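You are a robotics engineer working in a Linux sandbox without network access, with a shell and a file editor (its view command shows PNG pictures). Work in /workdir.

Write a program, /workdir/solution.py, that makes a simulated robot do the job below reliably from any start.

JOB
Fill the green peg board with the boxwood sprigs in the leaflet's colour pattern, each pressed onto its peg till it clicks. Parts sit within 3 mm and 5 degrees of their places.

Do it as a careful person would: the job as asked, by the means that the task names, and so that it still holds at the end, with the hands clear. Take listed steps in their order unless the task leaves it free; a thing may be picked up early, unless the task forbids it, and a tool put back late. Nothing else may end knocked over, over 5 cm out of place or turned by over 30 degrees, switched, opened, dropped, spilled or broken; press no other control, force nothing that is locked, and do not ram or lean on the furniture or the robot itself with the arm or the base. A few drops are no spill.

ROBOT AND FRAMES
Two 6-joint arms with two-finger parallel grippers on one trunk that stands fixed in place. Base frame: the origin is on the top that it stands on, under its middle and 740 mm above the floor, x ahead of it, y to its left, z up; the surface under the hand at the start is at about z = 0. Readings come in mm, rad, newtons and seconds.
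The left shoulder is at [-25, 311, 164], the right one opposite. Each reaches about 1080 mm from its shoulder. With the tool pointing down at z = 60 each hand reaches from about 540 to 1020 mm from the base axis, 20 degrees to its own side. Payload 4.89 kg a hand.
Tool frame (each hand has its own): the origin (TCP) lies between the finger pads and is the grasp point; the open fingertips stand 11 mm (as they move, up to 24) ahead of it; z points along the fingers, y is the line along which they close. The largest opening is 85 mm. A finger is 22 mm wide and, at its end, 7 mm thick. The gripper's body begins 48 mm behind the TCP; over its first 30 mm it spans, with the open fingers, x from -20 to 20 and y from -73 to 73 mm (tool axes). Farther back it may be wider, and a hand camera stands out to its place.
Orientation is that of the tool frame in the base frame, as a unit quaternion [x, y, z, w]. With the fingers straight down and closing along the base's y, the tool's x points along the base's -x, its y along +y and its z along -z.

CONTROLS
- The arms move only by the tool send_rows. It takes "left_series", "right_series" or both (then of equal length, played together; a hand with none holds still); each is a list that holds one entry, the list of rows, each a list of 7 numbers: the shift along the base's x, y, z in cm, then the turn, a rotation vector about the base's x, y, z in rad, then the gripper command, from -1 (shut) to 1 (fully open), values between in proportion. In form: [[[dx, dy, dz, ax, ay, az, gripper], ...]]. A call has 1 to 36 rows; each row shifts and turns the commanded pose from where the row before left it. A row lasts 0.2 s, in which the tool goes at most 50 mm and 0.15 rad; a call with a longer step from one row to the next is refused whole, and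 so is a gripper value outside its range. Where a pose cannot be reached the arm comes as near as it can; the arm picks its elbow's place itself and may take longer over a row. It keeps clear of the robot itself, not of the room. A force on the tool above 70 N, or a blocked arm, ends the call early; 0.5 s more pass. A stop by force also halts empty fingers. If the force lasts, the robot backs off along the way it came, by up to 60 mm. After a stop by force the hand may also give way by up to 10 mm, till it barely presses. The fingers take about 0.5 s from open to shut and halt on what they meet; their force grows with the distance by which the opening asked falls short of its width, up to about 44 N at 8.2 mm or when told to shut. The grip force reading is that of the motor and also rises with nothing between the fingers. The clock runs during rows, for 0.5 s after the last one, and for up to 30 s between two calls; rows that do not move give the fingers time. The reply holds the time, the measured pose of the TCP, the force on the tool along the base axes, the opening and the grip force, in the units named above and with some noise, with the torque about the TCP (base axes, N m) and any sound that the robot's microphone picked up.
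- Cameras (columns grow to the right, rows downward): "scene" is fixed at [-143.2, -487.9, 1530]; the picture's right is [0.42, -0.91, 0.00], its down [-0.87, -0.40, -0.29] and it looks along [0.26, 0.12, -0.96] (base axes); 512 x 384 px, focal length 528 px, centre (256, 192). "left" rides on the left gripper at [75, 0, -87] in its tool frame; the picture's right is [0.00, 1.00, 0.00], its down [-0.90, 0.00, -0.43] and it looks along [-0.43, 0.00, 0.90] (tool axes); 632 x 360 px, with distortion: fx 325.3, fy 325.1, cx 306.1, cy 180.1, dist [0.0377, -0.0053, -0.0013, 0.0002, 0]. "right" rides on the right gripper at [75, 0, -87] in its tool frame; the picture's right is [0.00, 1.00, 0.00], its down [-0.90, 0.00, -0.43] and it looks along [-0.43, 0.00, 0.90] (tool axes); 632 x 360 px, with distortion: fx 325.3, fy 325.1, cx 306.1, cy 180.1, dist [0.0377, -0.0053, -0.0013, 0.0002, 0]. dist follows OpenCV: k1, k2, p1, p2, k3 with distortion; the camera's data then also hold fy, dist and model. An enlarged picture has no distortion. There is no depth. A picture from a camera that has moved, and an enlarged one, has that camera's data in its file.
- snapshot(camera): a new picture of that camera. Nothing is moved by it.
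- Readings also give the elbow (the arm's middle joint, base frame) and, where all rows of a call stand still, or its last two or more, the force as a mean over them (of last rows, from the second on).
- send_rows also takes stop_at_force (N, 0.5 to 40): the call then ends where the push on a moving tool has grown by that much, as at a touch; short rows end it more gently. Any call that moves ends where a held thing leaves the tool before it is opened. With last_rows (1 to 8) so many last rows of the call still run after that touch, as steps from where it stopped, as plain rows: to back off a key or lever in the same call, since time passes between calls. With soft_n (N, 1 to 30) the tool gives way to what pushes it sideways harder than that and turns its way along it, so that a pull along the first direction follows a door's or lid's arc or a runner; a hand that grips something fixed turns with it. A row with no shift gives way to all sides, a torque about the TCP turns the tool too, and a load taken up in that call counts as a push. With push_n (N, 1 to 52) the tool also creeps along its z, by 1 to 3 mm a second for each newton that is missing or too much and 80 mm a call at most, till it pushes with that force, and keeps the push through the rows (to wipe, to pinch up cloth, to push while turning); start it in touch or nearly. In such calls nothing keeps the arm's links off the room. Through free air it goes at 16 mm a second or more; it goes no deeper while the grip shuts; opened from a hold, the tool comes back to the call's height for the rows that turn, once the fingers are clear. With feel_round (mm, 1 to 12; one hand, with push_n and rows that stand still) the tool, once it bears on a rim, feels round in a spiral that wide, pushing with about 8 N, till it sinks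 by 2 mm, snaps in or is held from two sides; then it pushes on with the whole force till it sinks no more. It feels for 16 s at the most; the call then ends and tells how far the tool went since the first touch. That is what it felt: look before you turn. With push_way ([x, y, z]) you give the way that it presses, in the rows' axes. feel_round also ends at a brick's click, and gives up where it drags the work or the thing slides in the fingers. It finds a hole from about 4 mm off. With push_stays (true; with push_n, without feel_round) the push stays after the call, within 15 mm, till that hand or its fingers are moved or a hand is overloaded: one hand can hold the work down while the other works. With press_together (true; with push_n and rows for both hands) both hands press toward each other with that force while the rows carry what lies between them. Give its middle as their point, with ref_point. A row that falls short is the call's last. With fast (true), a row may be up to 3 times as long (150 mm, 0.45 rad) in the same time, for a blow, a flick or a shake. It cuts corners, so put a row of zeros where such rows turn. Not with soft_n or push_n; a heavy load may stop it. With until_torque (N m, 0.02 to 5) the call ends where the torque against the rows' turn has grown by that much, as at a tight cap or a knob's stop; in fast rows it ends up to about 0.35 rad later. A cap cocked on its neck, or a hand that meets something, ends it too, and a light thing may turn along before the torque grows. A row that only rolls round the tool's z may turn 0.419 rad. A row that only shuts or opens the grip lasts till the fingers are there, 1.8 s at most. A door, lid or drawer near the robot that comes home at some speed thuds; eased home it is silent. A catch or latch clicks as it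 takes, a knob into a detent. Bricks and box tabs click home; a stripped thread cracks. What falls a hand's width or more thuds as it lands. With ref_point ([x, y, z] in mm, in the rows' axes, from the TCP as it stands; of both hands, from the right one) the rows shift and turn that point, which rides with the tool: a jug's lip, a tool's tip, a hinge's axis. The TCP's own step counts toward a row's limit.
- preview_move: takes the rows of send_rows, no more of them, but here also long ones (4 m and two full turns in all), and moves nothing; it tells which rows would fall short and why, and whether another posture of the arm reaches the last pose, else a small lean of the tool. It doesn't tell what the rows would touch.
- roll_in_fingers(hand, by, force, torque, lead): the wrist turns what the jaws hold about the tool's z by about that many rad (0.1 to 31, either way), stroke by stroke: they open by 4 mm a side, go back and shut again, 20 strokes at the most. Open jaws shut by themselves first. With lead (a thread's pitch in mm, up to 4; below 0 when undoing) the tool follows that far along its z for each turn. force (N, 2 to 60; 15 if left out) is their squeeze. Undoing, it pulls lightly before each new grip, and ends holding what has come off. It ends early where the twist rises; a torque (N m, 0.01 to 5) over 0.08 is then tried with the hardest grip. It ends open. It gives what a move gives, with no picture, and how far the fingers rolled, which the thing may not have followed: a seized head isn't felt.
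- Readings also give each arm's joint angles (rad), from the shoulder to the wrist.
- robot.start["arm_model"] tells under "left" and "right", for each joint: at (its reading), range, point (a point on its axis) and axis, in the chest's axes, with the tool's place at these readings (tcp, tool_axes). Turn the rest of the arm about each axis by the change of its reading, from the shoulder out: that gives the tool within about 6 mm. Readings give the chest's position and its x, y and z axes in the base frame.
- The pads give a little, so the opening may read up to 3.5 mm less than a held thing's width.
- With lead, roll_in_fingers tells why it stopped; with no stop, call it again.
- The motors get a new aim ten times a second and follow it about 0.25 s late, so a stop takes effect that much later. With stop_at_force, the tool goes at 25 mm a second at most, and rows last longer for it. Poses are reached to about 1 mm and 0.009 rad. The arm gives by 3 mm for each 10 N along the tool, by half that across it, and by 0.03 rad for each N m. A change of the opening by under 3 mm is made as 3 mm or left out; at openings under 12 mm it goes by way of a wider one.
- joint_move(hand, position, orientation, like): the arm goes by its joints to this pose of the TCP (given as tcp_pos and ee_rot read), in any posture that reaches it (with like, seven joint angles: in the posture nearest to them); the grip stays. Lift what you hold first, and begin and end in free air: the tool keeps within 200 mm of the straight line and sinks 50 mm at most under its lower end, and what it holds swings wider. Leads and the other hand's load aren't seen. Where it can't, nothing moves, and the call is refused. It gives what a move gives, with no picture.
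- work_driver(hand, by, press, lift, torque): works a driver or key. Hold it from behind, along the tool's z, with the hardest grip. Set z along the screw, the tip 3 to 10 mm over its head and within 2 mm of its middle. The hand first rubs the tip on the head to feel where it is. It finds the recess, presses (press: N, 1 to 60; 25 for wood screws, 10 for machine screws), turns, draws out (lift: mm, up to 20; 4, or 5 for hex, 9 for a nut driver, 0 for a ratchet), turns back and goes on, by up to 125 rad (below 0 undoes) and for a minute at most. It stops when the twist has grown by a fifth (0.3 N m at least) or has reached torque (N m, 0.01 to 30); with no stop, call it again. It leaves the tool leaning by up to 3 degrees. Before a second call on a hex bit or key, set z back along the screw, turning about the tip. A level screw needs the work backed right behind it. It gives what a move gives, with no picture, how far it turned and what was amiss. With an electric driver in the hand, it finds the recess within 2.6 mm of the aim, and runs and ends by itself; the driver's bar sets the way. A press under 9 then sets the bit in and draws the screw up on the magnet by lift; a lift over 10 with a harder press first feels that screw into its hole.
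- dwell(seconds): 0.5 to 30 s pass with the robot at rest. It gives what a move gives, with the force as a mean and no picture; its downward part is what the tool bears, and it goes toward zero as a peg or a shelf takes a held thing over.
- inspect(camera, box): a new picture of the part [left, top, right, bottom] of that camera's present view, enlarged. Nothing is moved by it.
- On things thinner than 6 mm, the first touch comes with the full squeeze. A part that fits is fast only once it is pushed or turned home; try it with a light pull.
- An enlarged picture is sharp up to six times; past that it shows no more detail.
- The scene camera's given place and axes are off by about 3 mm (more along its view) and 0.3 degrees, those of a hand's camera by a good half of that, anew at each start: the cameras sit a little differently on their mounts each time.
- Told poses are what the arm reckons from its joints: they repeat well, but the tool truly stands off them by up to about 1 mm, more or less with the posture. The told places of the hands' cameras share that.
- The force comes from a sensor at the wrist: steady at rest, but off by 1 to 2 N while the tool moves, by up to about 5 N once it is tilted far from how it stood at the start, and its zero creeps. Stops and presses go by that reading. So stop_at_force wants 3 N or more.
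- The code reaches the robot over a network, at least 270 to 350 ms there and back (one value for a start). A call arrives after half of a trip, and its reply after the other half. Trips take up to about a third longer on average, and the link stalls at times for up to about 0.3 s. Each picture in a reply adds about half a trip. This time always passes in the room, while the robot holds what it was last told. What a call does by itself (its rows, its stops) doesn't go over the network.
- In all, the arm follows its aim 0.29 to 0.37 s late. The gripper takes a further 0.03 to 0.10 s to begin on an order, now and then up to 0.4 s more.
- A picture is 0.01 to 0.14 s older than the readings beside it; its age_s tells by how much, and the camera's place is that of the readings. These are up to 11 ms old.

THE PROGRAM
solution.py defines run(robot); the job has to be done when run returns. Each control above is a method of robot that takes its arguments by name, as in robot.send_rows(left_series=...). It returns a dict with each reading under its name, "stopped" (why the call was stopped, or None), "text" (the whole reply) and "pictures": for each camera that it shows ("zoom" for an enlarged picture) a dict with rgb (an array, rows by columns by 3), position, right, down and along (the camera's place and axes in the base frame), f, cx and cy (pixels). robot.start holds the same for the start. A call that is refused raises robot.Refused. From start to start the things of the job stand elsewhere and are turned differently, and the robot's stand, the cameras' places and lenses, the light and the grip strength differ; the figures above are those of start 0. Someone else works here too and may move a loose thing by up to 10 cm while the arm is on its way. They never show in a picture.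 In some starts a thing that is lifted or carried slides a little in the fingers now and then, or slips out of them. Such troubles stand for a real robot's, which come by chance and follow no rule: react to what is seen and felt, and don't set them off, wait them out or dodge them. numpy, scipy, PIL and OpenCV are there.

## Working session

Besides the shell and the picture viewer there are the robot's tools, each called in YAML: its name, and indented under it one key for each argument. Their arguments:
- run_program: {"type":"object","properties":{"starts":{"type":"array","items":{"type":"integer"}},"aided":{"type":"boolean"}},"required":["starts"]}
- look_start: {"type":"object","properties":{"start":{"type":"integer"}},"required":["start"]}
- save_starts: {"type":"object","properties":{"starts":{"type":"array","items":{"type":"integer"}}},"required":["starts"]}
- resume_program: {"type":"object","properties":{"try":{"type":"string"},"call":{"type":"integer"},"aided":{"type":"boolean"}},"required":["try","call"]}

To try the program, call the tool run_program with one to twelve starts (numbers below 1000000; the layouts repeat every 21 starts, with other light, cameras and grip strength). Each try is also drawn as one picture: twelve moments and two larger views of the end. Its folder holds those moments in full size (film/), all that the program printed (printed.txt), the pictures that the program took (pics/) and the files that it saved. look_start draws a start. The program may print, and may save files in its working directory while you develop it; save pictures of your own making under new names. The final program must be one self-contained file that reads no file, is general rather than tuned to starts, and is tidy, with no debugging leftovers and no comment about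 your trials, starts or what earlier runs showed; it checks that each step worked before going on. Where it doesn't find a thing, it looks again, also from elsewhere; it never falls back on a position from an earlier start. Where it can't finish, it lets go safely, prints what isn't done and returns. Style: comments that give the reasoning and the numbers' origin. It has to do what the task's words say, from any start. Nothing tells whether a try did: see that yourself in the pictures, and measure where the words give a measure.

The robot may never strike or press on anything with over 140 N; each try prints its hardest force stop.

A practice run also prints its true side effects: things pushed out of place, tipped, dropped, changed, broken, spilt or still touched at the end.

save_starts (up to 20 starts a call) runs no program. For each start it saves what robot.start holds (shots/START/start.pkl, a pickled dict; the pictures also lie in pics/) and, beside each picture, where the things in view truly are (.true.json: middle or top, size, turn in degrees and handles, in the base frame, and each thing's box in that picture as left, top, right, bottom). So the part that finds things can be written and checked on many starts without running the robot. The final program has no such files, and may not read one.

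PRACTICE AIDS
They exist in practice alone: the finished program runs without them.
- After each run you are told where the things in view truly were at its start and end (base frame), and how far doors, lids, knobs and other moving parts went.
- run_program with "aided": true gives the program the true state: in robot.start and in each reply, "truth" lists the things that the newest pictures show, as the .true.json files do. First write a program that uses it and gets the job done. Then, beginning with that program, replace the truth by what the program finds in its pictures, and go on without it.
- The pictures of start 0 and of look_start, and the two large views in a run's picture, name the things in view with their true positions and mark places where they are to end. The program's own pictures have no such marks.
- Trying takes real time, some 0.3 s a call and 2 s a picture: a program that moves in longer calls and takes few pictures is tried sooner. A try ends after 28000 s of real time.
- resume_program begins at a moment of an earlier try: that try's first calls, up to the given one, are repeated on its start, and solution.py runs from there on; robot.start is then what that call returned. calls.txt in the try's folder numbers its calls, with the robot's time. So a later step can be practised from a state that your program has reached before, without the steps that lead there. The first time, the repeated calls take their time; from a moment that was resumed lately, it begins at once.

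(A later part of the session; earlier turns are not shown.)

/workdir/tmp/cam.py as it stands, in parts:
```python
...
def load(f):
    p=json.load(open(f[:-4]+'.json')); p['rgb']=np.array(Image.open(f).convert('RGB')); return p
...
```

```bash
cd /workdir; ls -la . tmp data data/s0 runs | head -120
```

```text
.:
total 44
drwxr-xr-x  8 agent agent 4096 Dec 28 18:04 .
drwxr-xr-x 22 root  root  4096 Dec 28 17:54 ..
drwxr-xr-x 14 agent agent 4096 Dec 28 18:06 data
drwxr-xr-x  2 agent agent 4096 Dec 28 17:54 pics
drwxr-xr-x 24 agent agent 4096 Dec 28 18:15 runs
drwxr-xr-x 23 agent agent 4096 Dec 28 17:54 shots
-rw-r--r--  1 agent agent 4523 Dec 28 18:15 solution.py
drwxr-xr-x  3 agent agent 4096 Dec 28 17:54 start0
drwxr-xr-x  2 agent agent 4096 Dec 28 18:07 tmp

data:
total 112
drwxr-xr-x 14 agent agent  4096 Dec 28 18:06 .
drwxr-xr-x  8 agent agent  4096 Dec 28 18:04 ..
drwxr-xr-x  2 agent agent  4096 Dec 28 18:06 cal2
drwxr-xr-x  2 agent agent  4096 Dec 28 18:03 s0
drwxr-xr-x  2 agent agent  4096 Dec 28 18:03 s1
drwxr-xr-x  2 agent agent  4096 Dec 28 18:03 s10
drwxr-xr-x  2 agent agent  4096 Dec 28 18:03 s2
drwxr-xr-x  2 agent agent  4096 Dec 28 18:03 s3
drwxr-xr-x  2 agent agent  4096 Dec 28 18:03 s4
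drwxr-xr-x  2 agent agent  4096 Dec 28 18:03 s5
drwxr-xr-x  2 agent agent  4096 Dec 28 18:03 s6
drwxr-xr-x  2 agent agent  4096 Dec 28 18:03 s7
drwxr-xr-x  2 agent agent  4096 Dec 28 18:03 s8
drwxr-xr-x  2 agent agent  4096 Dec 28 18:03 s9
-rw-r--r--  1 agent agent 57031 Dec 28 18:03 truth.pkl

data/s0:
total 2944
drwxr-xr-x  2 agent agent   4096 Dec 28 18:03 .
drwxr-xr-x 14 agent agent   4096 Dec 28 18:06 ..
-rw-r--r--  1 agent agent    270 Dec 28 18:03 000_left.json
-rw-r--r--  1 agent agent 253666 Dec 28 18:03 000_left.png
-rw-r--r--  1 agent agent    272 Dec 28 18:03 000_right.json
-rw-r--r--  1 agent agent 275444 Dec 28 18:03 000_right.png
-rw-r--r--  1 agent agent    198 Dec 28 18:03 000_scene.json
-rw-r--r--  1 agent agent 290479 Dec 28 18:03 000_scene.png
-rw-r--r--  1 agent agent    272 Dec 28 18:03 007_right.json
-rw-r--r--  1 agent agent 284187 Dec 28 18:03 007_right.png
-rw-r--r--  1 agent agent    277 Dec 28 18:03 009_right.json
-rw-r--r--  1 agent agent 313103 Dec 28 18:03 009_right.png
-rw-r--r--  1 agent agent    268 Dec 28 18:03 012_right.json
-rw-r--r--  1 agent agent 295062 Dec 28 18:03 012_right.png
-rw-r--r--  1 agent agent    275 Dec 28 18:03 014_right.json
-rw-r--r--  1 agent agent 319106 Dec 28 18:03 014_right.png
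-rw-r--r--  1 agent agent    273 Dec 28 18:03 017_right.json
-rw-r--r--  1 agent agent 287545 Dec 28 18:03 017_right.png
-rw-r--r--  1 agent agent    271 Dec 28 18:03 019_right.json
-rw-r--r--  1 agent agent 311004 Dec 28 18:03 019_right.png
-rw-r--r--  1 agent agent    273 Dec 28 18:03 022_right.json
-rw-r--r--  1 agent agent 295179 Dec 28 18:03 022_right.png
-rw-r--r--  1 agent agent  17146 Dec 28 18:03 printed.txt

runs:
total 96
drwxr-xr-x 24 agent agent 4096 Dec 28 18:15 .
drwxr-xr-x  8 agent agent 4096 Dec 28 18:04 ..
drwxr-xr-x  3 agent agent 4096 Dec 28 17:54 002_start1
drwxr-xr-x  2 agent agent 4096 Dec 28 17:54 004_start0
drwxr-xr-x  2 agent agent 4096 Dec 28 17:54 005_start0
drwxr-xr-x  4 agent agent 4096 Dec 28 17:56 006_start0
drwxr-xr-x  4 agent agent 4096 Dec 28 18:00 007_start5
drwxr-xr-x  4 agent agent 4096 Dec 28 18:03 008_start0
drwxr-xr-x  4 agent agent 4096 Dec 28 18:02 008_start1
drwxr-xr-x  4 agent agent 4096 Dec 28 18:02 008_start10
drwxr-xr-x  4 agent agent 4096 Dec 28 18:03 008_start2
drwxr-xr-x  4 agent agent 4096 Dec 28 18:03 008_start3
drwxr-xr-x  4 agent agent 4096 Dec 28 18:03 008_start4
drwxr-xr-x  4 agent agent 4096 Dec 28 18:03 008_start5
drwxr-xr-x  4 agent agent 4096 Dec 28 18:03 008_start6
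drwxr-xr-x  4 agent agent 4096 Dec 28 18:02 008_start7
drwxr-xr-x  4 agent agent 4096 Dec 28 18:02 008_start8
drwxr-xr-x  4 agent agent 4096 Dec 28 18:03 008_start9
drwxr-xr-x  4 agent agent 4096 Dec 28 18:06 009_start2
drwxr-xr-x  4 agent agent 4096 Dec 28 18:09 010_start2
drwxr-xr-x  4 agent agent 4096 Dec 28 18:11 011_start2
drwxr-xr-x  4 agent agent 4096 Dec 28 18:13 012_start2
drwxr-xr-x  4 agent agent 4096 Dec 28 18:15 013_start2
drwxr-xr-x  4 agent agent 4096 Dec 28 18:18 014_start2

tmp:
total 6740
drwxr-xr-x 2 agent agent    4096 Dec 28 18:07 .
drwxr-xr-x 8 agent agent    4096 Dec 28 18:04 ..
-rw-r--r-- 1 agent agent  877152 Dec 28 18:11 a.png
-rw-r--r-- 1 agent agent    1284 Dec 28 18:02 cam.py
-rw-r--r-- 1 agent agent    2410 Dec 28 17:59 ex.py
-rw-r--r-- 1 agent agent   46758 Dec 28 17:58 lay.png
-rw-r--r-- 1 agent agent     864 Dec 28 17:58 lay.py
-rw-r--r-- 1 agent agent 1768449 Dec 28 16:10 m0.png
-rw-r--r-- 1 agent agent 1828256 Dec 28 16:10 m1.png
-rw-r--r-- 1 agent agent 1719110 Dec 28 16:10 m2.png
-rw-r--r-- 1 agent agent  605047 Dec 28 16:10 m3.png
-rw-r--r-- 1 agent agent     392 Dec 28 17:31 mm.py
-rw-r--r-- 1 agent agent     623 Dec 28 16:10 mont.py
-rw-r--r-- 1 agent agent     911 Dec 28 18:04 t1.py
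-rw-r--r-- 1 agent agent    1163 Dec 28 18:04 t2.py
-rw-r--r-- 1 agent agent    2068 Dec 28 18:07 t3.py
-rw-r--r-- 1 agent agent     851 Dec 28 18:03 truthdb.py
```

```bash
cd /workdir; cat tmp/ex.py; cat tmp/cam.py; cat tmp/mm.py; cat tmp/t3.py; cat tmp/truthdb.py; nproc; free -g
```

```text
import numpy as np, pickle
from scipy.spatial.transform import Rotation as Rot
DOWN=Rot.from_quat([0,1,0,0])
BASE={'right':np.array([60.,-420]),'left':np.array([60.,420])}
def rot(p): return Rot.from_euler('ZY',[p[3],p[4]])*DOWN
class X:
    def __init__(s,robot):
        s.robot=robot; s.r=robot.start; s.g={'left':1,'right':1}; s.p={}
        for h in BASE: s.sync(h)
    def sync(s,h):
        e=(Rot.from_quat(s.r[h+'_ee_rot'])*DOWN.inv()).as_euler('ZYX')
        s.p[h]=np.array(list(s.r[h+'_tcp_pos'])+[e[0],e[1]])
    def show(s,tag,h='right'):
        r=s.r
        print(tag,r['time_s'],r[h+'_tcp_pos'],r[h+'_ee_rot'],r.get(h+'_mean force',r[h+'_wrist_force']),r[h+'_torque'],r[h+'_grip_width'],r[h+'_finger_force'],r['stopped'],[ (k,v) for k,v in r.items() if not k.startswith(('left','right','chest','text','time','stopped','truth','pict'))])
    def rows(s,a,b,h,step=40):
        B=BASE[h]
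        def pol(p): d=p[:2]-B; return np.array([np.hypot(*d),np.arctan2(d[1],d[0]),*p[2:]])
        A,C=pol(a),pol(b)
        L=np.linalg.norm([C[0]-A[0],max(A[0],C[0])*(C[1]-A[1]),C[2]-A[2]])
        n=int(max(L/step,np.linalg.norm(C[3:]-A[3:])/0.13,abs(C[1]-A[1])/0.13))+1
        out=[];prev=a
        for t in np.arange(1,n+1)/n:
            q=A+(C-A)*t; p=np.array([B[0]+q[0]*np.cos(q[1]),B[1]+q[0]*np.sin(q[1]),*q[2:]])
            out.append([*((p-prev)[:3]/10),*(rot(p)*rot(prev).inv()).as_rotvec(),s.g[h]]); prev=p
        return [[float(v) for v in r] for r in out]
    def move(s,p,g=None,h='right',step=40,still=2,**kw):
        if g is not None: s.g[h]=g
        p=np.array(list(p)+[0]*(5-len(p)),float)
        rows=s.rows(s.p[h],p,h,step)+[[0]*6+[s.g[h]]]*still
        for i in range(0,len(rows),36):
            s.r=s.robot.send_rows(**{h+'_series':[rows[i:i+36]]},**kw)
            if s.r['stopped']: break
        s.p[h]=p
        if s.r['stopped']: s.sync(h)
        s.show(str(p.round(2).tolist()),h)
    def preview(s,ps,h='right'):
        a=s.p[h];rows=[]
        for p in ps:
            p=np.array(list(p)+[0]*(5-len(p)),float); rows+=s.rows(a,p,h); a=p
        return s.robot.preview_move(**{h+'_series':[rows[:36]]})
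    def grip(s,g,h='right'):
        s.g[h]=g
        s.r=s.robot.send_rows(**{h+'_series':[[[0]*6+[g]]*2]}); s.show('grip',h)
def polar(r,az,z,dyaw=0,tilt=0):
    a=np.radians(az); return [60+r*np.cos(a),-420+r*np.sin(a),z,a+np.radians(dyaw),np.radians(tilt)]
import numpy as np, cv2, json, glob
from PIL import Image
def load(f):
    p=json.load(open(f[:-4]+'.json')); p['rgb']=np.array(Image.open(f).convert('RGB')); return p
class View:
    def __init__(s,p):
        s.rgb=np.asarray(p['rgb']); s.o=np.array(p['position'],float)
        s.R=np.array([p['right'],p['down'],p['along']],float)
        s.K=np.array([[p['f'],0,p['cx']],[0,p.get('fy',p['f']),p['cy']],[0,0,1.]]); s.d=np.array(p.get('dist',[0]*5),float)
    def px(s,P):
        P=np.asarray(P,float); c=(P-s.o)@s.R.T; z=np.maximum(c[...,2],1e-3); x,y=c[...,0]/z,c[...,1]/z
        r2=np.minimum(x*x+y*y,4); k1,k2,p1,p2,k3=s.d; g=1+k1*r2+k2*r2*r2
        u=x*g+2*p1*x*y+p2*(r2+2*x*x); v=y*g+p1*(r2+2*y*y)+2*p2*x*y
        return np.stack([u*s.K[0,0]+s.K[0,2],v*s.K[1,1]+s.K[1,2]],-1)
    def ray(s,uv):
        n=cv2.undistortPoints(np.array(uv,float).reshape(-1,1,2),s.K,s.d).reshape(-1,2)
        return np.c_[n,np.ones(len(n))]@s.R
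    def at(s,uv,z):
        d=s.ray(uv); return s.o+d*((z-s.o[2])/d[:,2])[:,None]
    def ortho(s,x0,x1,y0,y1,z,res):
        X,Y=np.meshgrid(np.arange(x1,x0,-res),np.arange(y1,y0,-res),indexing='ij')
        uv=s.px(np.stack([X,Y,np.full(X.shape,z)],-1)).astype(np.float32)
        return cv2.remap(s.rgb,uv[...,0],uv[...,1],cv2.INTER_LINEAR)
import sys, numpy as np
from PIL import Image
# mm.py out cols rot files...
out,cols,rot=sys.argv[1],int(sys.argv[2]),int(sys.argv[3])
ims=[Image.open(f).convert('RGB').rotate(rot) for f in sys.argv[4:]]
w=max(i.width for i in ims);h=max(i.height for i in ims)
M=Image.new('RGB',(w*cols,h*((len(ims)+cols-1)//cols)))
for k,i in enumerate(ims): M.paste(i,(w*(k%cols),h*(k//cols)))
M.save(out)
import sys; sys.path.insert(0,'tmp')
from cam import *
from scipy import ndimage as ni
from scipy.optimize import least_squares
from scipy.spatial.transform import Rotation as Rot
np.set_printoptions(suppress=True,precision=3,linewidth=150)
LAT=np.array([(2-r,c-(n-1)/2) for r,n in enumerate((4,3,4,3,4)) for c in range(n)])
def pegs(q): 
    c,s=np.cos(q[3]),np.sin(q[3]); l=LAT*q[4:6]
    return np.c_[q[0]+c*l[:,0]-s*l[:,1],q[1]+s*l[:,0]+c*l[:,1],np.full(18,q[2])]
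def det(v,P,top):
    u=v.px(P); sc=v.K[0,0]/((P-v.o)@v.R[2]); w=int(11*sc); x,y=int(u[0]),int(u[1])
    H,W=v.rgb.shape[:2]
    if x<w or y<w or x+w>=W or y+w>=H: return None
    p=v.rgb[y-w:y+w+1,x-w:x+w+1].astype(np.float32)
    g=cv2.GaussianBlur(p[...,1],(0,0),0.3*sc); bg=np.median(g); mx=g.max()
    if mx<1.6*bg or np.median(p[...,2])>0.85*bg: return None
    if top:
        side=np.median(g[g>bg+0.25*(mx-bg)]); th=(side+mx)/2
    else: th=bg+0.25*(mx-bg)
    lab,n=ni.label(g>th); m=lab==lab.flat[g.argmax()]
    if m[0].any() or m[-1].any() or m[:,0].any() or m[:,-1].any(): return None
    wt=ni.binary_dilation(m)*np.clip((g-th)/(0.15*(mx-bg))+0.5,0,1)
    cy,cx=ni.center_of_mass(wt); return np.array([x-w+cx,y-w+cy])
for kind,top,z in (('zoom',1,27),('zoom',0,21),('right',0,21),('right',1,27)):
    vs=[View(load(f)) for f in sorted(glob.glob(f'data/cal2/0*_{kind}.png')) if '000_' not in f][:5]
    q0=np.array([324,-445,z,0,47.2,57.3]); obs=[]
    for v in vs:
        for i,P in enumerate(pegs(q0)):
            d=det(v,P,top)
            if d is not None and abs(v.ray(d)[0][2])/np.linalg.norm(v.ray(d)[0])>0.75: obs.append((v,i,v.ray(d)[0]@v.R.T))
    def res(q):
        P=pegs(q); out=[]; D=Rot.from_rotvec(q[9:12]).as_matrix()
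        for v,i,n in obs:
            o=v.o+q[6:9]@v.R; d=(D@n)@v.R
            out.append((o+d*(P[i,2]-o[2])/d[2]-P[i])[:2])
        return np.r_[np.ravel(out)/0.15,q[6:9]/2,q[9:12]/0.004]
    r=least_squares(res,np.r_[q0,np.zeros(6)],loss='soft_l1')
    print(kind,top,len(obs),r.x[:6],r.x[6:9],np.degrees(r.x[9:]),'rms',(r.fun[:-6]*0.15).std())
import json,glob,ast,os,pickle,numpy as np
DB={}
for s in range(21):
    th={}
    L=[json.load(open(f))['things'] for f in glob.glob(f'shots/{s}/pics/*.true.json')]
    if os.path.exists(f'data/s{s}/printed.txt'):
        L+=[ast.literal_eval(l[6:]) for l in open(f'data/s{s}/printed.txt') if l.startswith('TRUTH')]
    for l in L:
        for t in l: th[(t['name'],tuple(t['centre']))]=t
    DB[s]=list(th.values())
    sp=np.array([t['centre'][:2] for t in DB[s] if t['name']=='boxwood sprig'])
    r=np.hypot(sp[:,0]-60,sp[:,1]+420)
    if s<11: print(s,len(sp),'rmin',np.sort(r)[:2].round(),'mast',np.hypot(*sp.T).min().round(),[(t['name'],t['centre'],t['yaw']) for t in DB[s] if t['name'] in('peg board','boxwood leaflet')], {t['name'] for t in DB[s]}-{'peg board','boxwood leaflet','boxwood sprig'})
pickle.dump(DB,open('data/truth.pkl','wb'))
2
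               total        used        free      shared  buff/cache   available
Mem:               3           0           3           0           0           3
Swap:              0           0           0
```

```bash
cd /workdir; python3 tmp/mm.py tmp/a.png 2 180 $(ls data/s0/0*_right.png | grep -v 000_) ; python3 -c "
import pickle
DB=pickle.load(open('data/truth.pkl','rb'))
for t in DB[0]: print(t)
"; cat data/s0/007_right.json
```

```text
{'name': 'boxwood sprig', 'centre': [515.0, -553.0, 23.0], 'size': [50.0, 50.0, 46.0], 'yaw': -155.0, 'tilt': 0, 'foot_top_z': [0.0, 46.0]}
{'name': 'boxwood sprig', 'centre': [438.0, -662.0, 23.0], 'size': [50.0, 50.0, 46.0], 'yaw': 134.0, 'tilt': 0, 'foot_top_z': [0.0, 46.0]}
{'name': 'boxwood sprig', 'centre': [421.0, -29.0, 23.0], 'size': [50.0, 50.0, 46.0], 'yaw': -145.0, 'tilt': 0, 'foot_top_z': [0.0, 46.0]}
{'name': 'boxwood sprig', 'centre': [344.0, -530.0, 23.0], 'size': [50.0, 50.0, 46.0], 'yaw': 23.0, 'tilt': 0, 'foot_top_z': [0.0, 46.0]}
{'name': 'boxwood sprig', 'centre': [324.0, -613.0, 23.0], 'size': [50.0, 50.0, 46.0], 'yaw': -97.0, 'tilt': 0, 'foot_top_z': [0.0, 46.0]}
{'name': 'boxwood sprig', 'centre': [314.0, 53.0, 23.0], 'size': [50.0, 50.0, 46.0], 'yaw': -164.0, 'tilt': 0, 'foot_top_z': [0.0, 46.0]}
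{'name': 'boxwood sprig', 'centre': [431.0, -546.0, 23.0], 'size': [50.0, 50.0, 46.0], 'yaw': -56.0, 'tilt': 0, 'foot_top_z': [0.0, 46.0]}
{'name': 'boxwood sprig', 'centre': [228.0, -661.0, 23.0], 'size': [50.0, 50.0, 46.0], 'yaw': 84.0, 'tilt': 0, 'foot_top_z': [0.0, 46.0]}
{'name': 'boxwood sprig', 'centre': [352.0, -722.0, 23.0], 'size': [50.0, 50.0, 46.0], 'yaw': -30.0, 'tilt': 0, 'foot_top_z': [0.0, 46.0]}
{'name': 'boxwood sprig', 'centre': [551.0, -633.0, 23.0], 'size': [50.0, 50.0, 46.0], 'yaw': 165.0, 'tilt': 0, 'foot_top_z': [0.0, 46.0]}
{'name': 'boxwood sprig', 'centre': [98.0, -727.0, 23.0], 'size': [50.0, 50.0, 46.0], 'yaw': 40.0, 'tilt': 0, 'foot_top_z': [0.0, 46.0]}
{'name': 'boxwood sprig', 'centre': [191.0, -30.0, 23.0], 'size': [50.0, 50.0, 46.0], 'yaw': 21.0, 'tilt': 0, 'foot_top_z': [0.0, 46.0]}
{'name': 'boxwood sprig', 'centre': [633.0, -656.0, 23.0], 'size': [50.0, 50.0, 46.0], 'yaw': -64.0, 'tilt': 0, 'foot_top_z': [0.0, 46.0]}
{'name': 'boxwood sprig', 'centre': [247.0, -557.0, 23.0], 'size': [50.0, 50.0, 46.0], 'yaw': 160.0, 'tilt': 0, 'foot_top_z': [0.0, 46.0]}
{'name': 'boxwood sprig', 'centre': [552.0, 12.0, 23.0], 'size': [50.0, 50.0, 46.0], 'yaw': 63.0, 'tilt': 0, 'foot_top_z': [0.0, 46.0]}
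{'name': 'boxwood sprig', 'centre': [422.0, -137.0, 23.0], 'size': [50.0, 50.0, 46.0], 'yaw': -48.0, 'tilt': 0, 'foot_top_z': [0.0, 46.0]}
{'name': 'boxwood sprig', 'centre': [154.0, -565.0, 23.0], 'size': [50.0, 50.0, 46.0], 'yaw': -143.0, 'tilt': 0, 'foot_top_z': [0.0, 46.0]}
{'name': 'boxwood sprig', 'centre': [81.0, 131.0, 23.0], 'size': [50.0, 50.0, 46.0], 'yaw': 63.0, 'tilt': 0, 'foot_top_z': [0.0, 46.0]}
{"position": [70.1, -689.2, 511.3], "right": [0.9994, 0.034, -0.0035], "down": [0.034, -0.9994, 0.0077], "along": [-0.0032, -0.0078, -1.0], "f": 325.3, "cx": 306.1, "cy": 180.1, "fy": 325.1, "dist": [0.0377, -0.0053, -0.0013, 0.0002, 0], "model": "radial", "age_s": 0.033}
```

View /workdir/tmp/a.png

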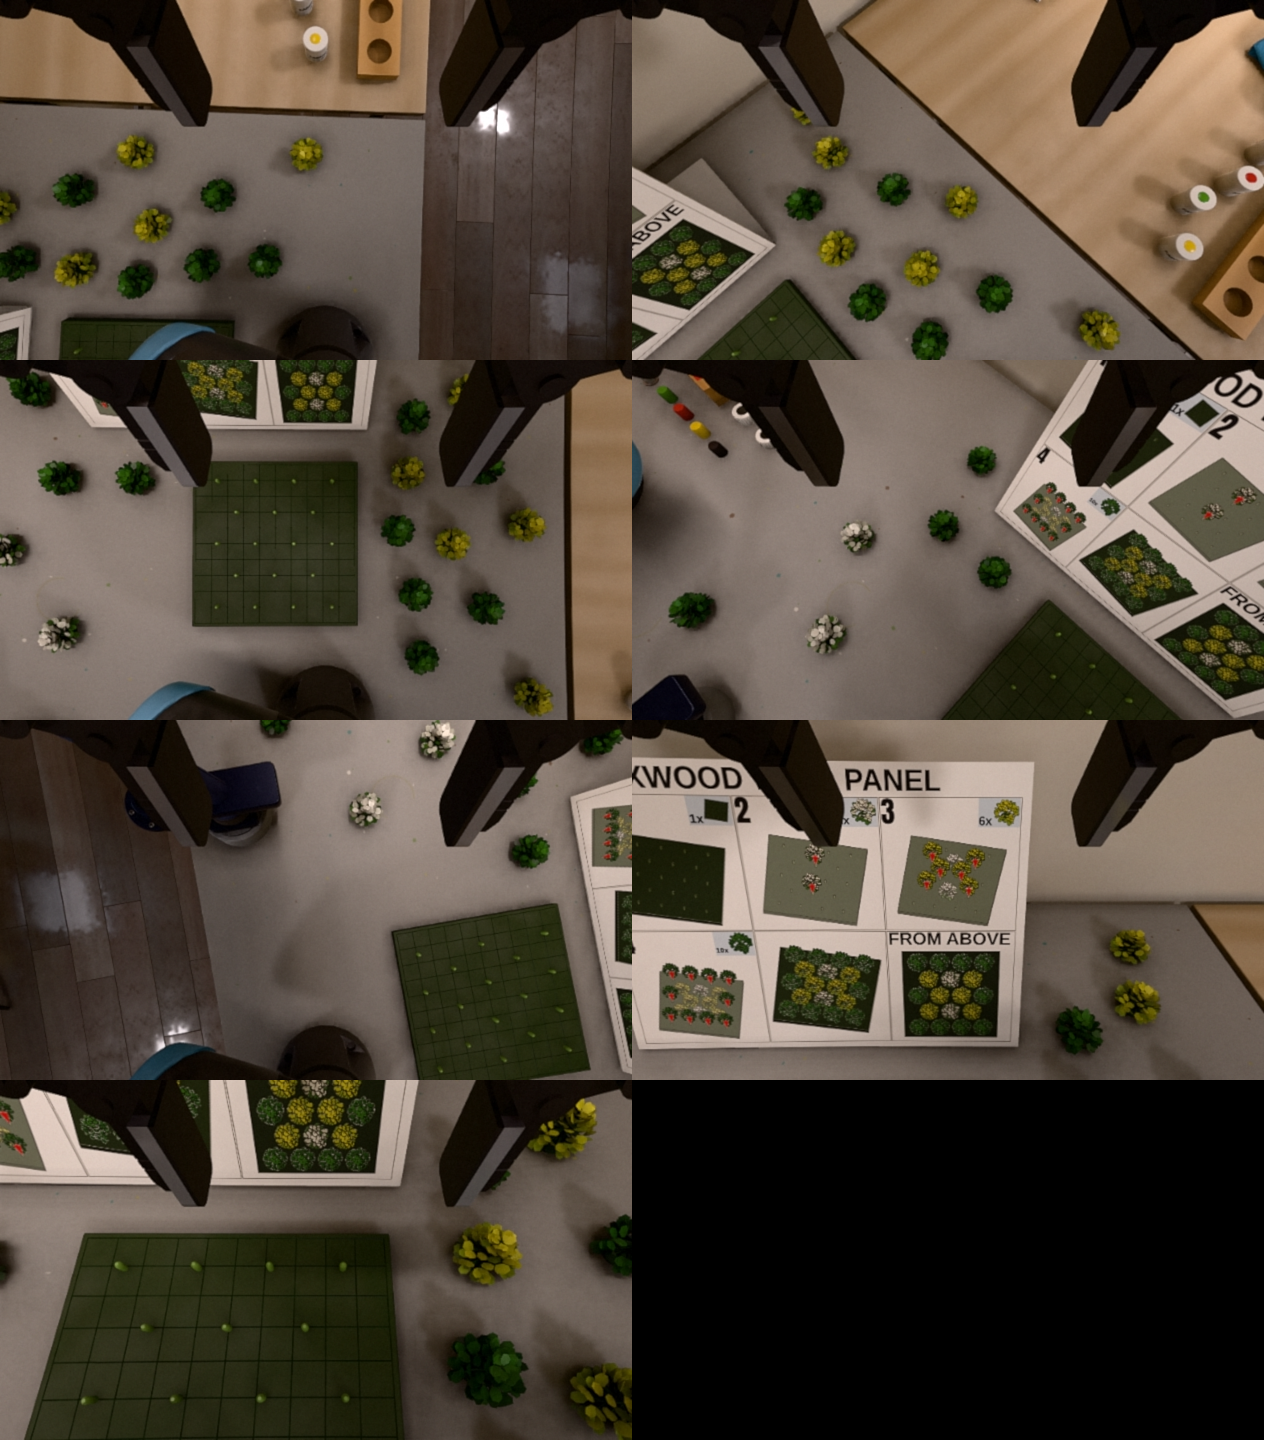

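View /workdir/tmp/lay.png

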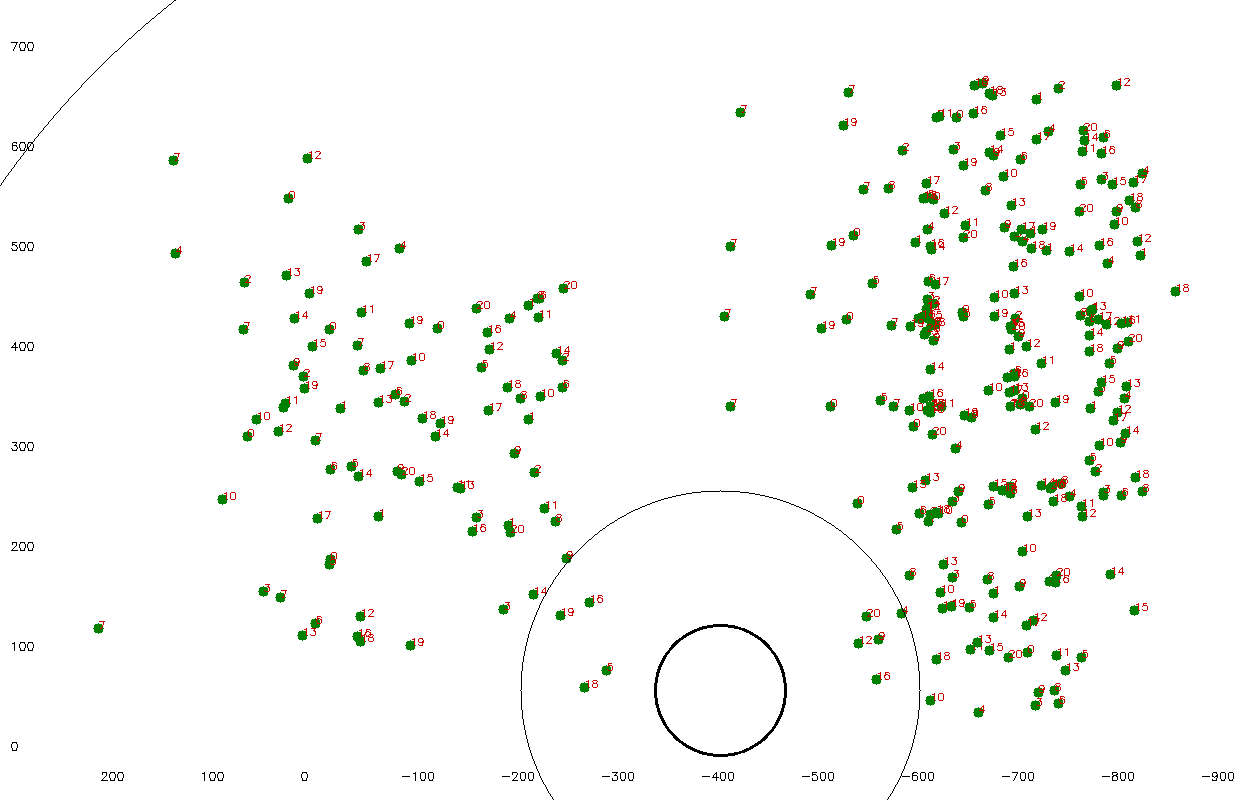

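```bash
cd /workdir; python3 -c "
import pickle,numpy as np
DB=pickle.load(open('data/truth.pkl','rb'))
for s in range(21):
    sp=np.array([t['centre'][:2] for t in DB[s] if t['name']=='boxwood sprig'])
    print(s,len(sp),[(t['name'],t['centre'],t['size'],t['yaw']) for t in DB[s] if t['name']!='boxwood sprig'])
"; ls runs/009_start2 runs/014_start2 data/cal2; cat runs/014_start2/calls.txt | head -50; python3 - <<'E'
import pickle
s=pickle.load(open('/workdir/shots/0/start.pkl','rb'))
for k,v in s.items():
    if k!='pictures': print(k, str(v)[:2500])
E
```

```text
0 18 []
1 18 [('bottle holder', [344.0, 515.0, 20.0], [350.0, 90.0, 40.0], -90.0), ('coupling ring', [399.0, 285.0, 9.0], [38.0, 38.0, 18.0], 90.0)]
2 18 []
3 16 []
4 17 []
5 18 [('coupling ring', [349.0, 335.0, 9.0], [38.0, 38.0, 18.0], 90.0), ('bottle holder', [294.0, 565.0, 20.0], [350.0, 90.0, 40.0], -90.0)]
6 18 [('bottle holder', [344.0, 515.0, 20.0], [350.0, 90.0, 40.0], -90.0), ('piping nozzle', [244.0, 481.0, 22.0], [26.0, 26.0, 44.0], 90.0), ('coupling ring', [324.0, 285.0, 9.0], [38.0, 38.0, 18.0], 90.0)]
7 18 [('boxwood leaflet', [599.0, -170.0, 133.0], [420.0, 193.0, 265.0], -90.0), ('coupling ring', [399.0, 485.0, 9.0], [38.0, 38.0, 18.0], 90.0), ('coupling ring', [399.0, 413.0, 9.0], [38.0, 38.0, 18.0], 90.0), ('peg board', [324.0, -245.0, 14.0], [250.0, 250.0, 27.0], -90.0)]
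8 17 []
9 17 []
10 16 []
11 16 []
12 16 []
13 16 []
14 16 []
15 14 [('fabric paint jar', [89.0, -990.0, 24.0], [36.0, 36.0, 47.0], -120.0), ('fabric paint jar', [114.0, -1060.0, 24.0], [36.0, 36.0, 47.0], -95.0)]
16 16 []
17 16 []
18 16 []
19 16 []
20 16 []
data/cal2:
000_left.json
000_left.png
000_right.json
000_right.png
000_scene.json
000_scene.png
007_right.json
007_right.png
008_zoom.json
008_zoom.png
010_right.json
010_right.png
011_zoom.json
011_zoom.png
014_right.json
014_right.png
015_zoom.json
015_zoom.png
018_right.json
018_right.png
019_zoom.json
019_zoom.png
021_right.json
021_right.png
022_zoom.json
022_zoom.png
027_right.json
027_right.png
036_right.json
036_right.png
040_right.json
040_right.png
041_zoom.json
041_zoom.png

runs/009_start2:
calls.txt
film
film.png
pics
printed.txt
solution.py

runs/014_start2:
calls.txt
film
film.png
pics
printed.txt
solution.py
1 1.7 s send_rows
2 6.1 s send_rows
3 10.5 s send_rows
4 13.1 s send_rows
5 13.4 s snapshot
6 13.9 s inspect
7 17.7 s send_rows
8 18.0 s snapshot
9 18.5 s inspect
10 22.2 s send_rows
11 22.5 s snapshot
12 23.0 s inspect
13 30.3 s send_rows
14 30.6 s snapshot
15 31.1 s inspect
16 34.9 s send_rows
17 35.2 s snapshot
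18 35.6 s inspect
19 40.6 s send_rows
20 43.2 s send_rows
21 43.5 s snapshot
22 47.6 s send_rows
23 49.3 s send_rows
24 51.6 s send_rows
25 53.2 s send_rows
26 57.2 s send_rows
27 58.8 s send_rows
28 59.1 s snapshot
29 61.0 s send_rows
30 63.4 s send_rows
31 63.7 s snapshot
32 64.3 s inspect
33 65.8 s send_rows
34 69.3 s send_rows
35 70.4 s send_rows
36 71.8 s send_rows
37 75.2 s send_rows
38 76.4 s send_rows
39 77.8 s send_rows
40 81.2 s send_rows
41 82.4 s send_rows
42 83.8 s send_rows
43 87.2 s send_rows
44 88.4 s send_rows
45 89.8 s send_rows
46 93.2 s send_rows
47 94.4 s send_rows
48 95.8 s send_rows
49 99.2 s send_rows
50 100.5 s send_rows
stopped None
text time_s: 0.0
left_tcp_pos: [469.6, -67.9, 267.8]
left_ee_rot: [0.0, 1.0, 0.0, 0.0]
left_wrist_force: [0.0, 0.0, 0.0]
left_torque: [0.0, 0.0, 0.0]
left_grip_width: 85.1
left_finger_force: 0.0
left_joint angles: [0.661, 0.323, 0.0, 1.395, 1.717, 1.571, 0.661]
left_elbow: [162.0, 332.1, 567.0]
right_tcp_pos: [208.1, -917.9, 274.3]
right_ee_rot: [0.0, 1.0, 0.0, 0.0]
right_wrist_force: [0.0, 0.0, 0.0]
right_torque: [0.0, 0.0, 0.0]
right_grip_width: 85.1
right_finger_force: 0.0
right_joint angles: [-1.543, 0.038, 0.0, 1.716, 1.756, 1.571, -1.545]
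right_elbow: [67.9, -436.0, 589.1]
chest position: [-0.0, -0.0, 164.1]
chest axes: [[1.0, 0.0004, 0.0], [-0.0004, 1.0, 0.0], [0.0, 0.0, 1.0]]
time_s 0.0
left_tcp_pos [469.6, -67.9, 267.8]
left_ee_rot [0.0, 1.0, 0.0, 0.0]
left_wrist_force [0.0, 0.0, 0.0]
left_torque [0.0, 0.0, 0.0]
left_grip_width 85.1
left_finger_force 0.0
left_joint angles [0.661, 0.323, 0.0, 1.395, 1.717, 1.571, 0.661]
left_elbow [162.0, 332.1, 567.0]
right_tcp_pos [208.1, -917.9, 274.3]
right_ee_rot [0.0, 1.0, 0.0, 0.0]
right_wrist_force [0.0, 0.0, 0.0]
right_torque [0.0, 0.0, 0.0]
right_grip_width 85.1
right_finger_force 0.0
right_joint angles [-1.543, 0.038, 0.0, 1.716, 1.756, 1.571, -1.545]
right_elbow [67.9, -436.0, 589.1]
chest position [-0.0, -0.0, 164.1]
chest axes [[1.0, 0.0004, 0.0], [-0.0004, 1.0, 0.0], [0.0, 0.0, 1.0]]
arm_model {'left': {'at': [0.66061, 0.32323, 0.0, 1.39417, 1.71775, 1.57115, 0.66061], 'range': [[-2.96706, 2.96706], [-1.65806, 1.95477], [0.0, 0.0], [0.03491, 2.86234], [-1.15192, 4.76475], [-2.96706, 2.96706], [-3.05433, 3.05433]], 'point': [[60.0, 420.0, 0.0], [-24.7, 311.0, 0.0], [-24.7, 311.0, 0.0], [162.3, 331.6, 403.0], [468.5, 93.7, 345.8], [390.6, -6.6, 345.8], [469.6, -68.0, 245.8]], 'axis': [[0.0, 0.0, -1.0], [0.6136, 0.7896, 0.0], [0.0, 0.0, 0.0], [0.6136, 0.7896, 0.0], [-0.6136, -0.7896, 0.0], [0.7896, -0.6136, 0.0004], [-0.0006, 0.0, 1.0]], 'slides': [False, False, False, False, False, False, False], 'tcp': [469.7, -68.0, 103.8], 'tool_axes': [[-1.0, 0.0, -0.0006], [0.0, 1.0, 0.0], [0.0006, 0.0, -1.0]]}, 'right': {'at': [-1.54357, 0.03927, 0.0, 1.71653, 1.75545, 1.57027, -1.54392], 'range': [[-2.96706, 2.96706], [-1.65806, 1.95477], [0.0, 0.0], [0.03491, 2.86234], [-1.15192, 4.76475], [-2.96706, 2.96706], [-3.05433, 3.05433]], 'point': [[60.0, -420.0, 0.0], [197.9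, -416.2, 0.0], [197.9, -416.2, 0.0], [67.4, -436.5, 424.7], [77.9, -821.6, 352.6], [204.9, -818.2, 352.6], [207.6, -918.1, 252.6]], 'axis': [[0.0, 0.0, 1.0], [0.9996, 0.0272, 0.0], [0.0, 0.0, 0.0], [0.9996, 0.0272, 0.0], [-0.9996, -0.0272, 0.0], [-0.0272, 0.9996, 0.0003], [0.0005, 0.0003, -1.0]], 'slides': [False, False, False, False, False, False, False], 'tcp': [207.7, -918.1, 110.6], 'tool_axes': [[-1.0, -0.0004, -0.0005], [-0.0004, 1.0, 0.0003], [0.0005, 0.0003, -1.0]]}}
```

```bash
cd /workdir; for s in 0 1 2 3 4 5 6 7; do echo; done; python3 tmp/mm.py tmp/a.png 3 180 $(for s in 0 1 2 3 4 5 6 7 8 9 10; do ls data/s$s/0*_right.png | grep -v 000_ | sed -n 3p; done); python3 tmp/mm.py tmp/b.png 3 180 $(for s in 0 2 3 4 5 6 7 9 10; do ls data/s$s/0*_right.png | grep -v 000_ | sed -n 6p; done); cat shots/3/pics/000_left.true.json | head -c 1500
```

```text
{"time_s": 0.0, "things": [{"name": "boxwood sprig", "centre": [601.0, -653.0, 23.0], "size": [50.0, 50.0, 46.0], "yaw": -84.0, "tilt": 0, "foot_top_z": [0.0, 46.0]}, {"name": "boxwood sprig", "centre": [45.0, -735.0, 23.0], "size": [50.0, 50.0, 46.0], "yaw": -58.0, "tilt": 0, "foot_top_z": [0.0, 46.0]}, {"name": "boxwood sprig", "centre": [159.0, 37.0, 23.0], "size": [50.0, 50.0, 46.0], "yaw": 123.0, "tilt": 0, "foot_top_z": [0.0, 46.0]}, {"name": "boxwood sprig", "centre": [344.0, -630.0, 23.0], "size": [50.0, 50.0, 46.0], "yaw": 23.0, "tilt": 0, "foot_top_z": [0.0, 46.0]}, {"name": "boxwood sprig", "centre": [173.0, -652.0, 23.0], "size": [50.0, 50.0, 46.0], "yaw": 8.0, "tilt": 0, "foot_top_z": [0.0, 46.0]}, {"name": "boxwood sprig", "centre": [521.0, -58.0, 23.0], "size": [50.0, 50.0, 46.0], "yaw": -160.0, "tilt": 0, "foot_top_z": [0.0, 46.0], "box": [291, 185, 330, 224]}, {"name": "boxwood sprig", "centre": [451.0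, -627.0, 23.0], "size": [50.0, 50.0, 46.0], "yaw": -56.0, "tilt": 0, "foot_top_z": [0.0, 46.0]}, {"name": "boxwood sprig", "centre": [424.0, -710.0, 23.0], "size": [50.0, 50.0, 46.0], "yaw": -52.0, "tilt": 0, "foot_top_z": [0.0, 46.0]}, {"name": "boxwood sprig", "centre": [258.0, -803.0, 23.0], "size": [50.0, 50.0, 46.0], "yaw": -47.0, "tilt": 0, "foot_top_z": [0.0, 46.0]}, {"name": "boxwood sprig", "centre": [514.0, -714.0, 23.0], "size": [50.0, 50.0, 46.0], "yaw": 60.0, "tilt": 0, "foot_top_z": [0.0, 46.0]}, {"name": "boxwood sprig", "centre": [344.0, -710.0,
```

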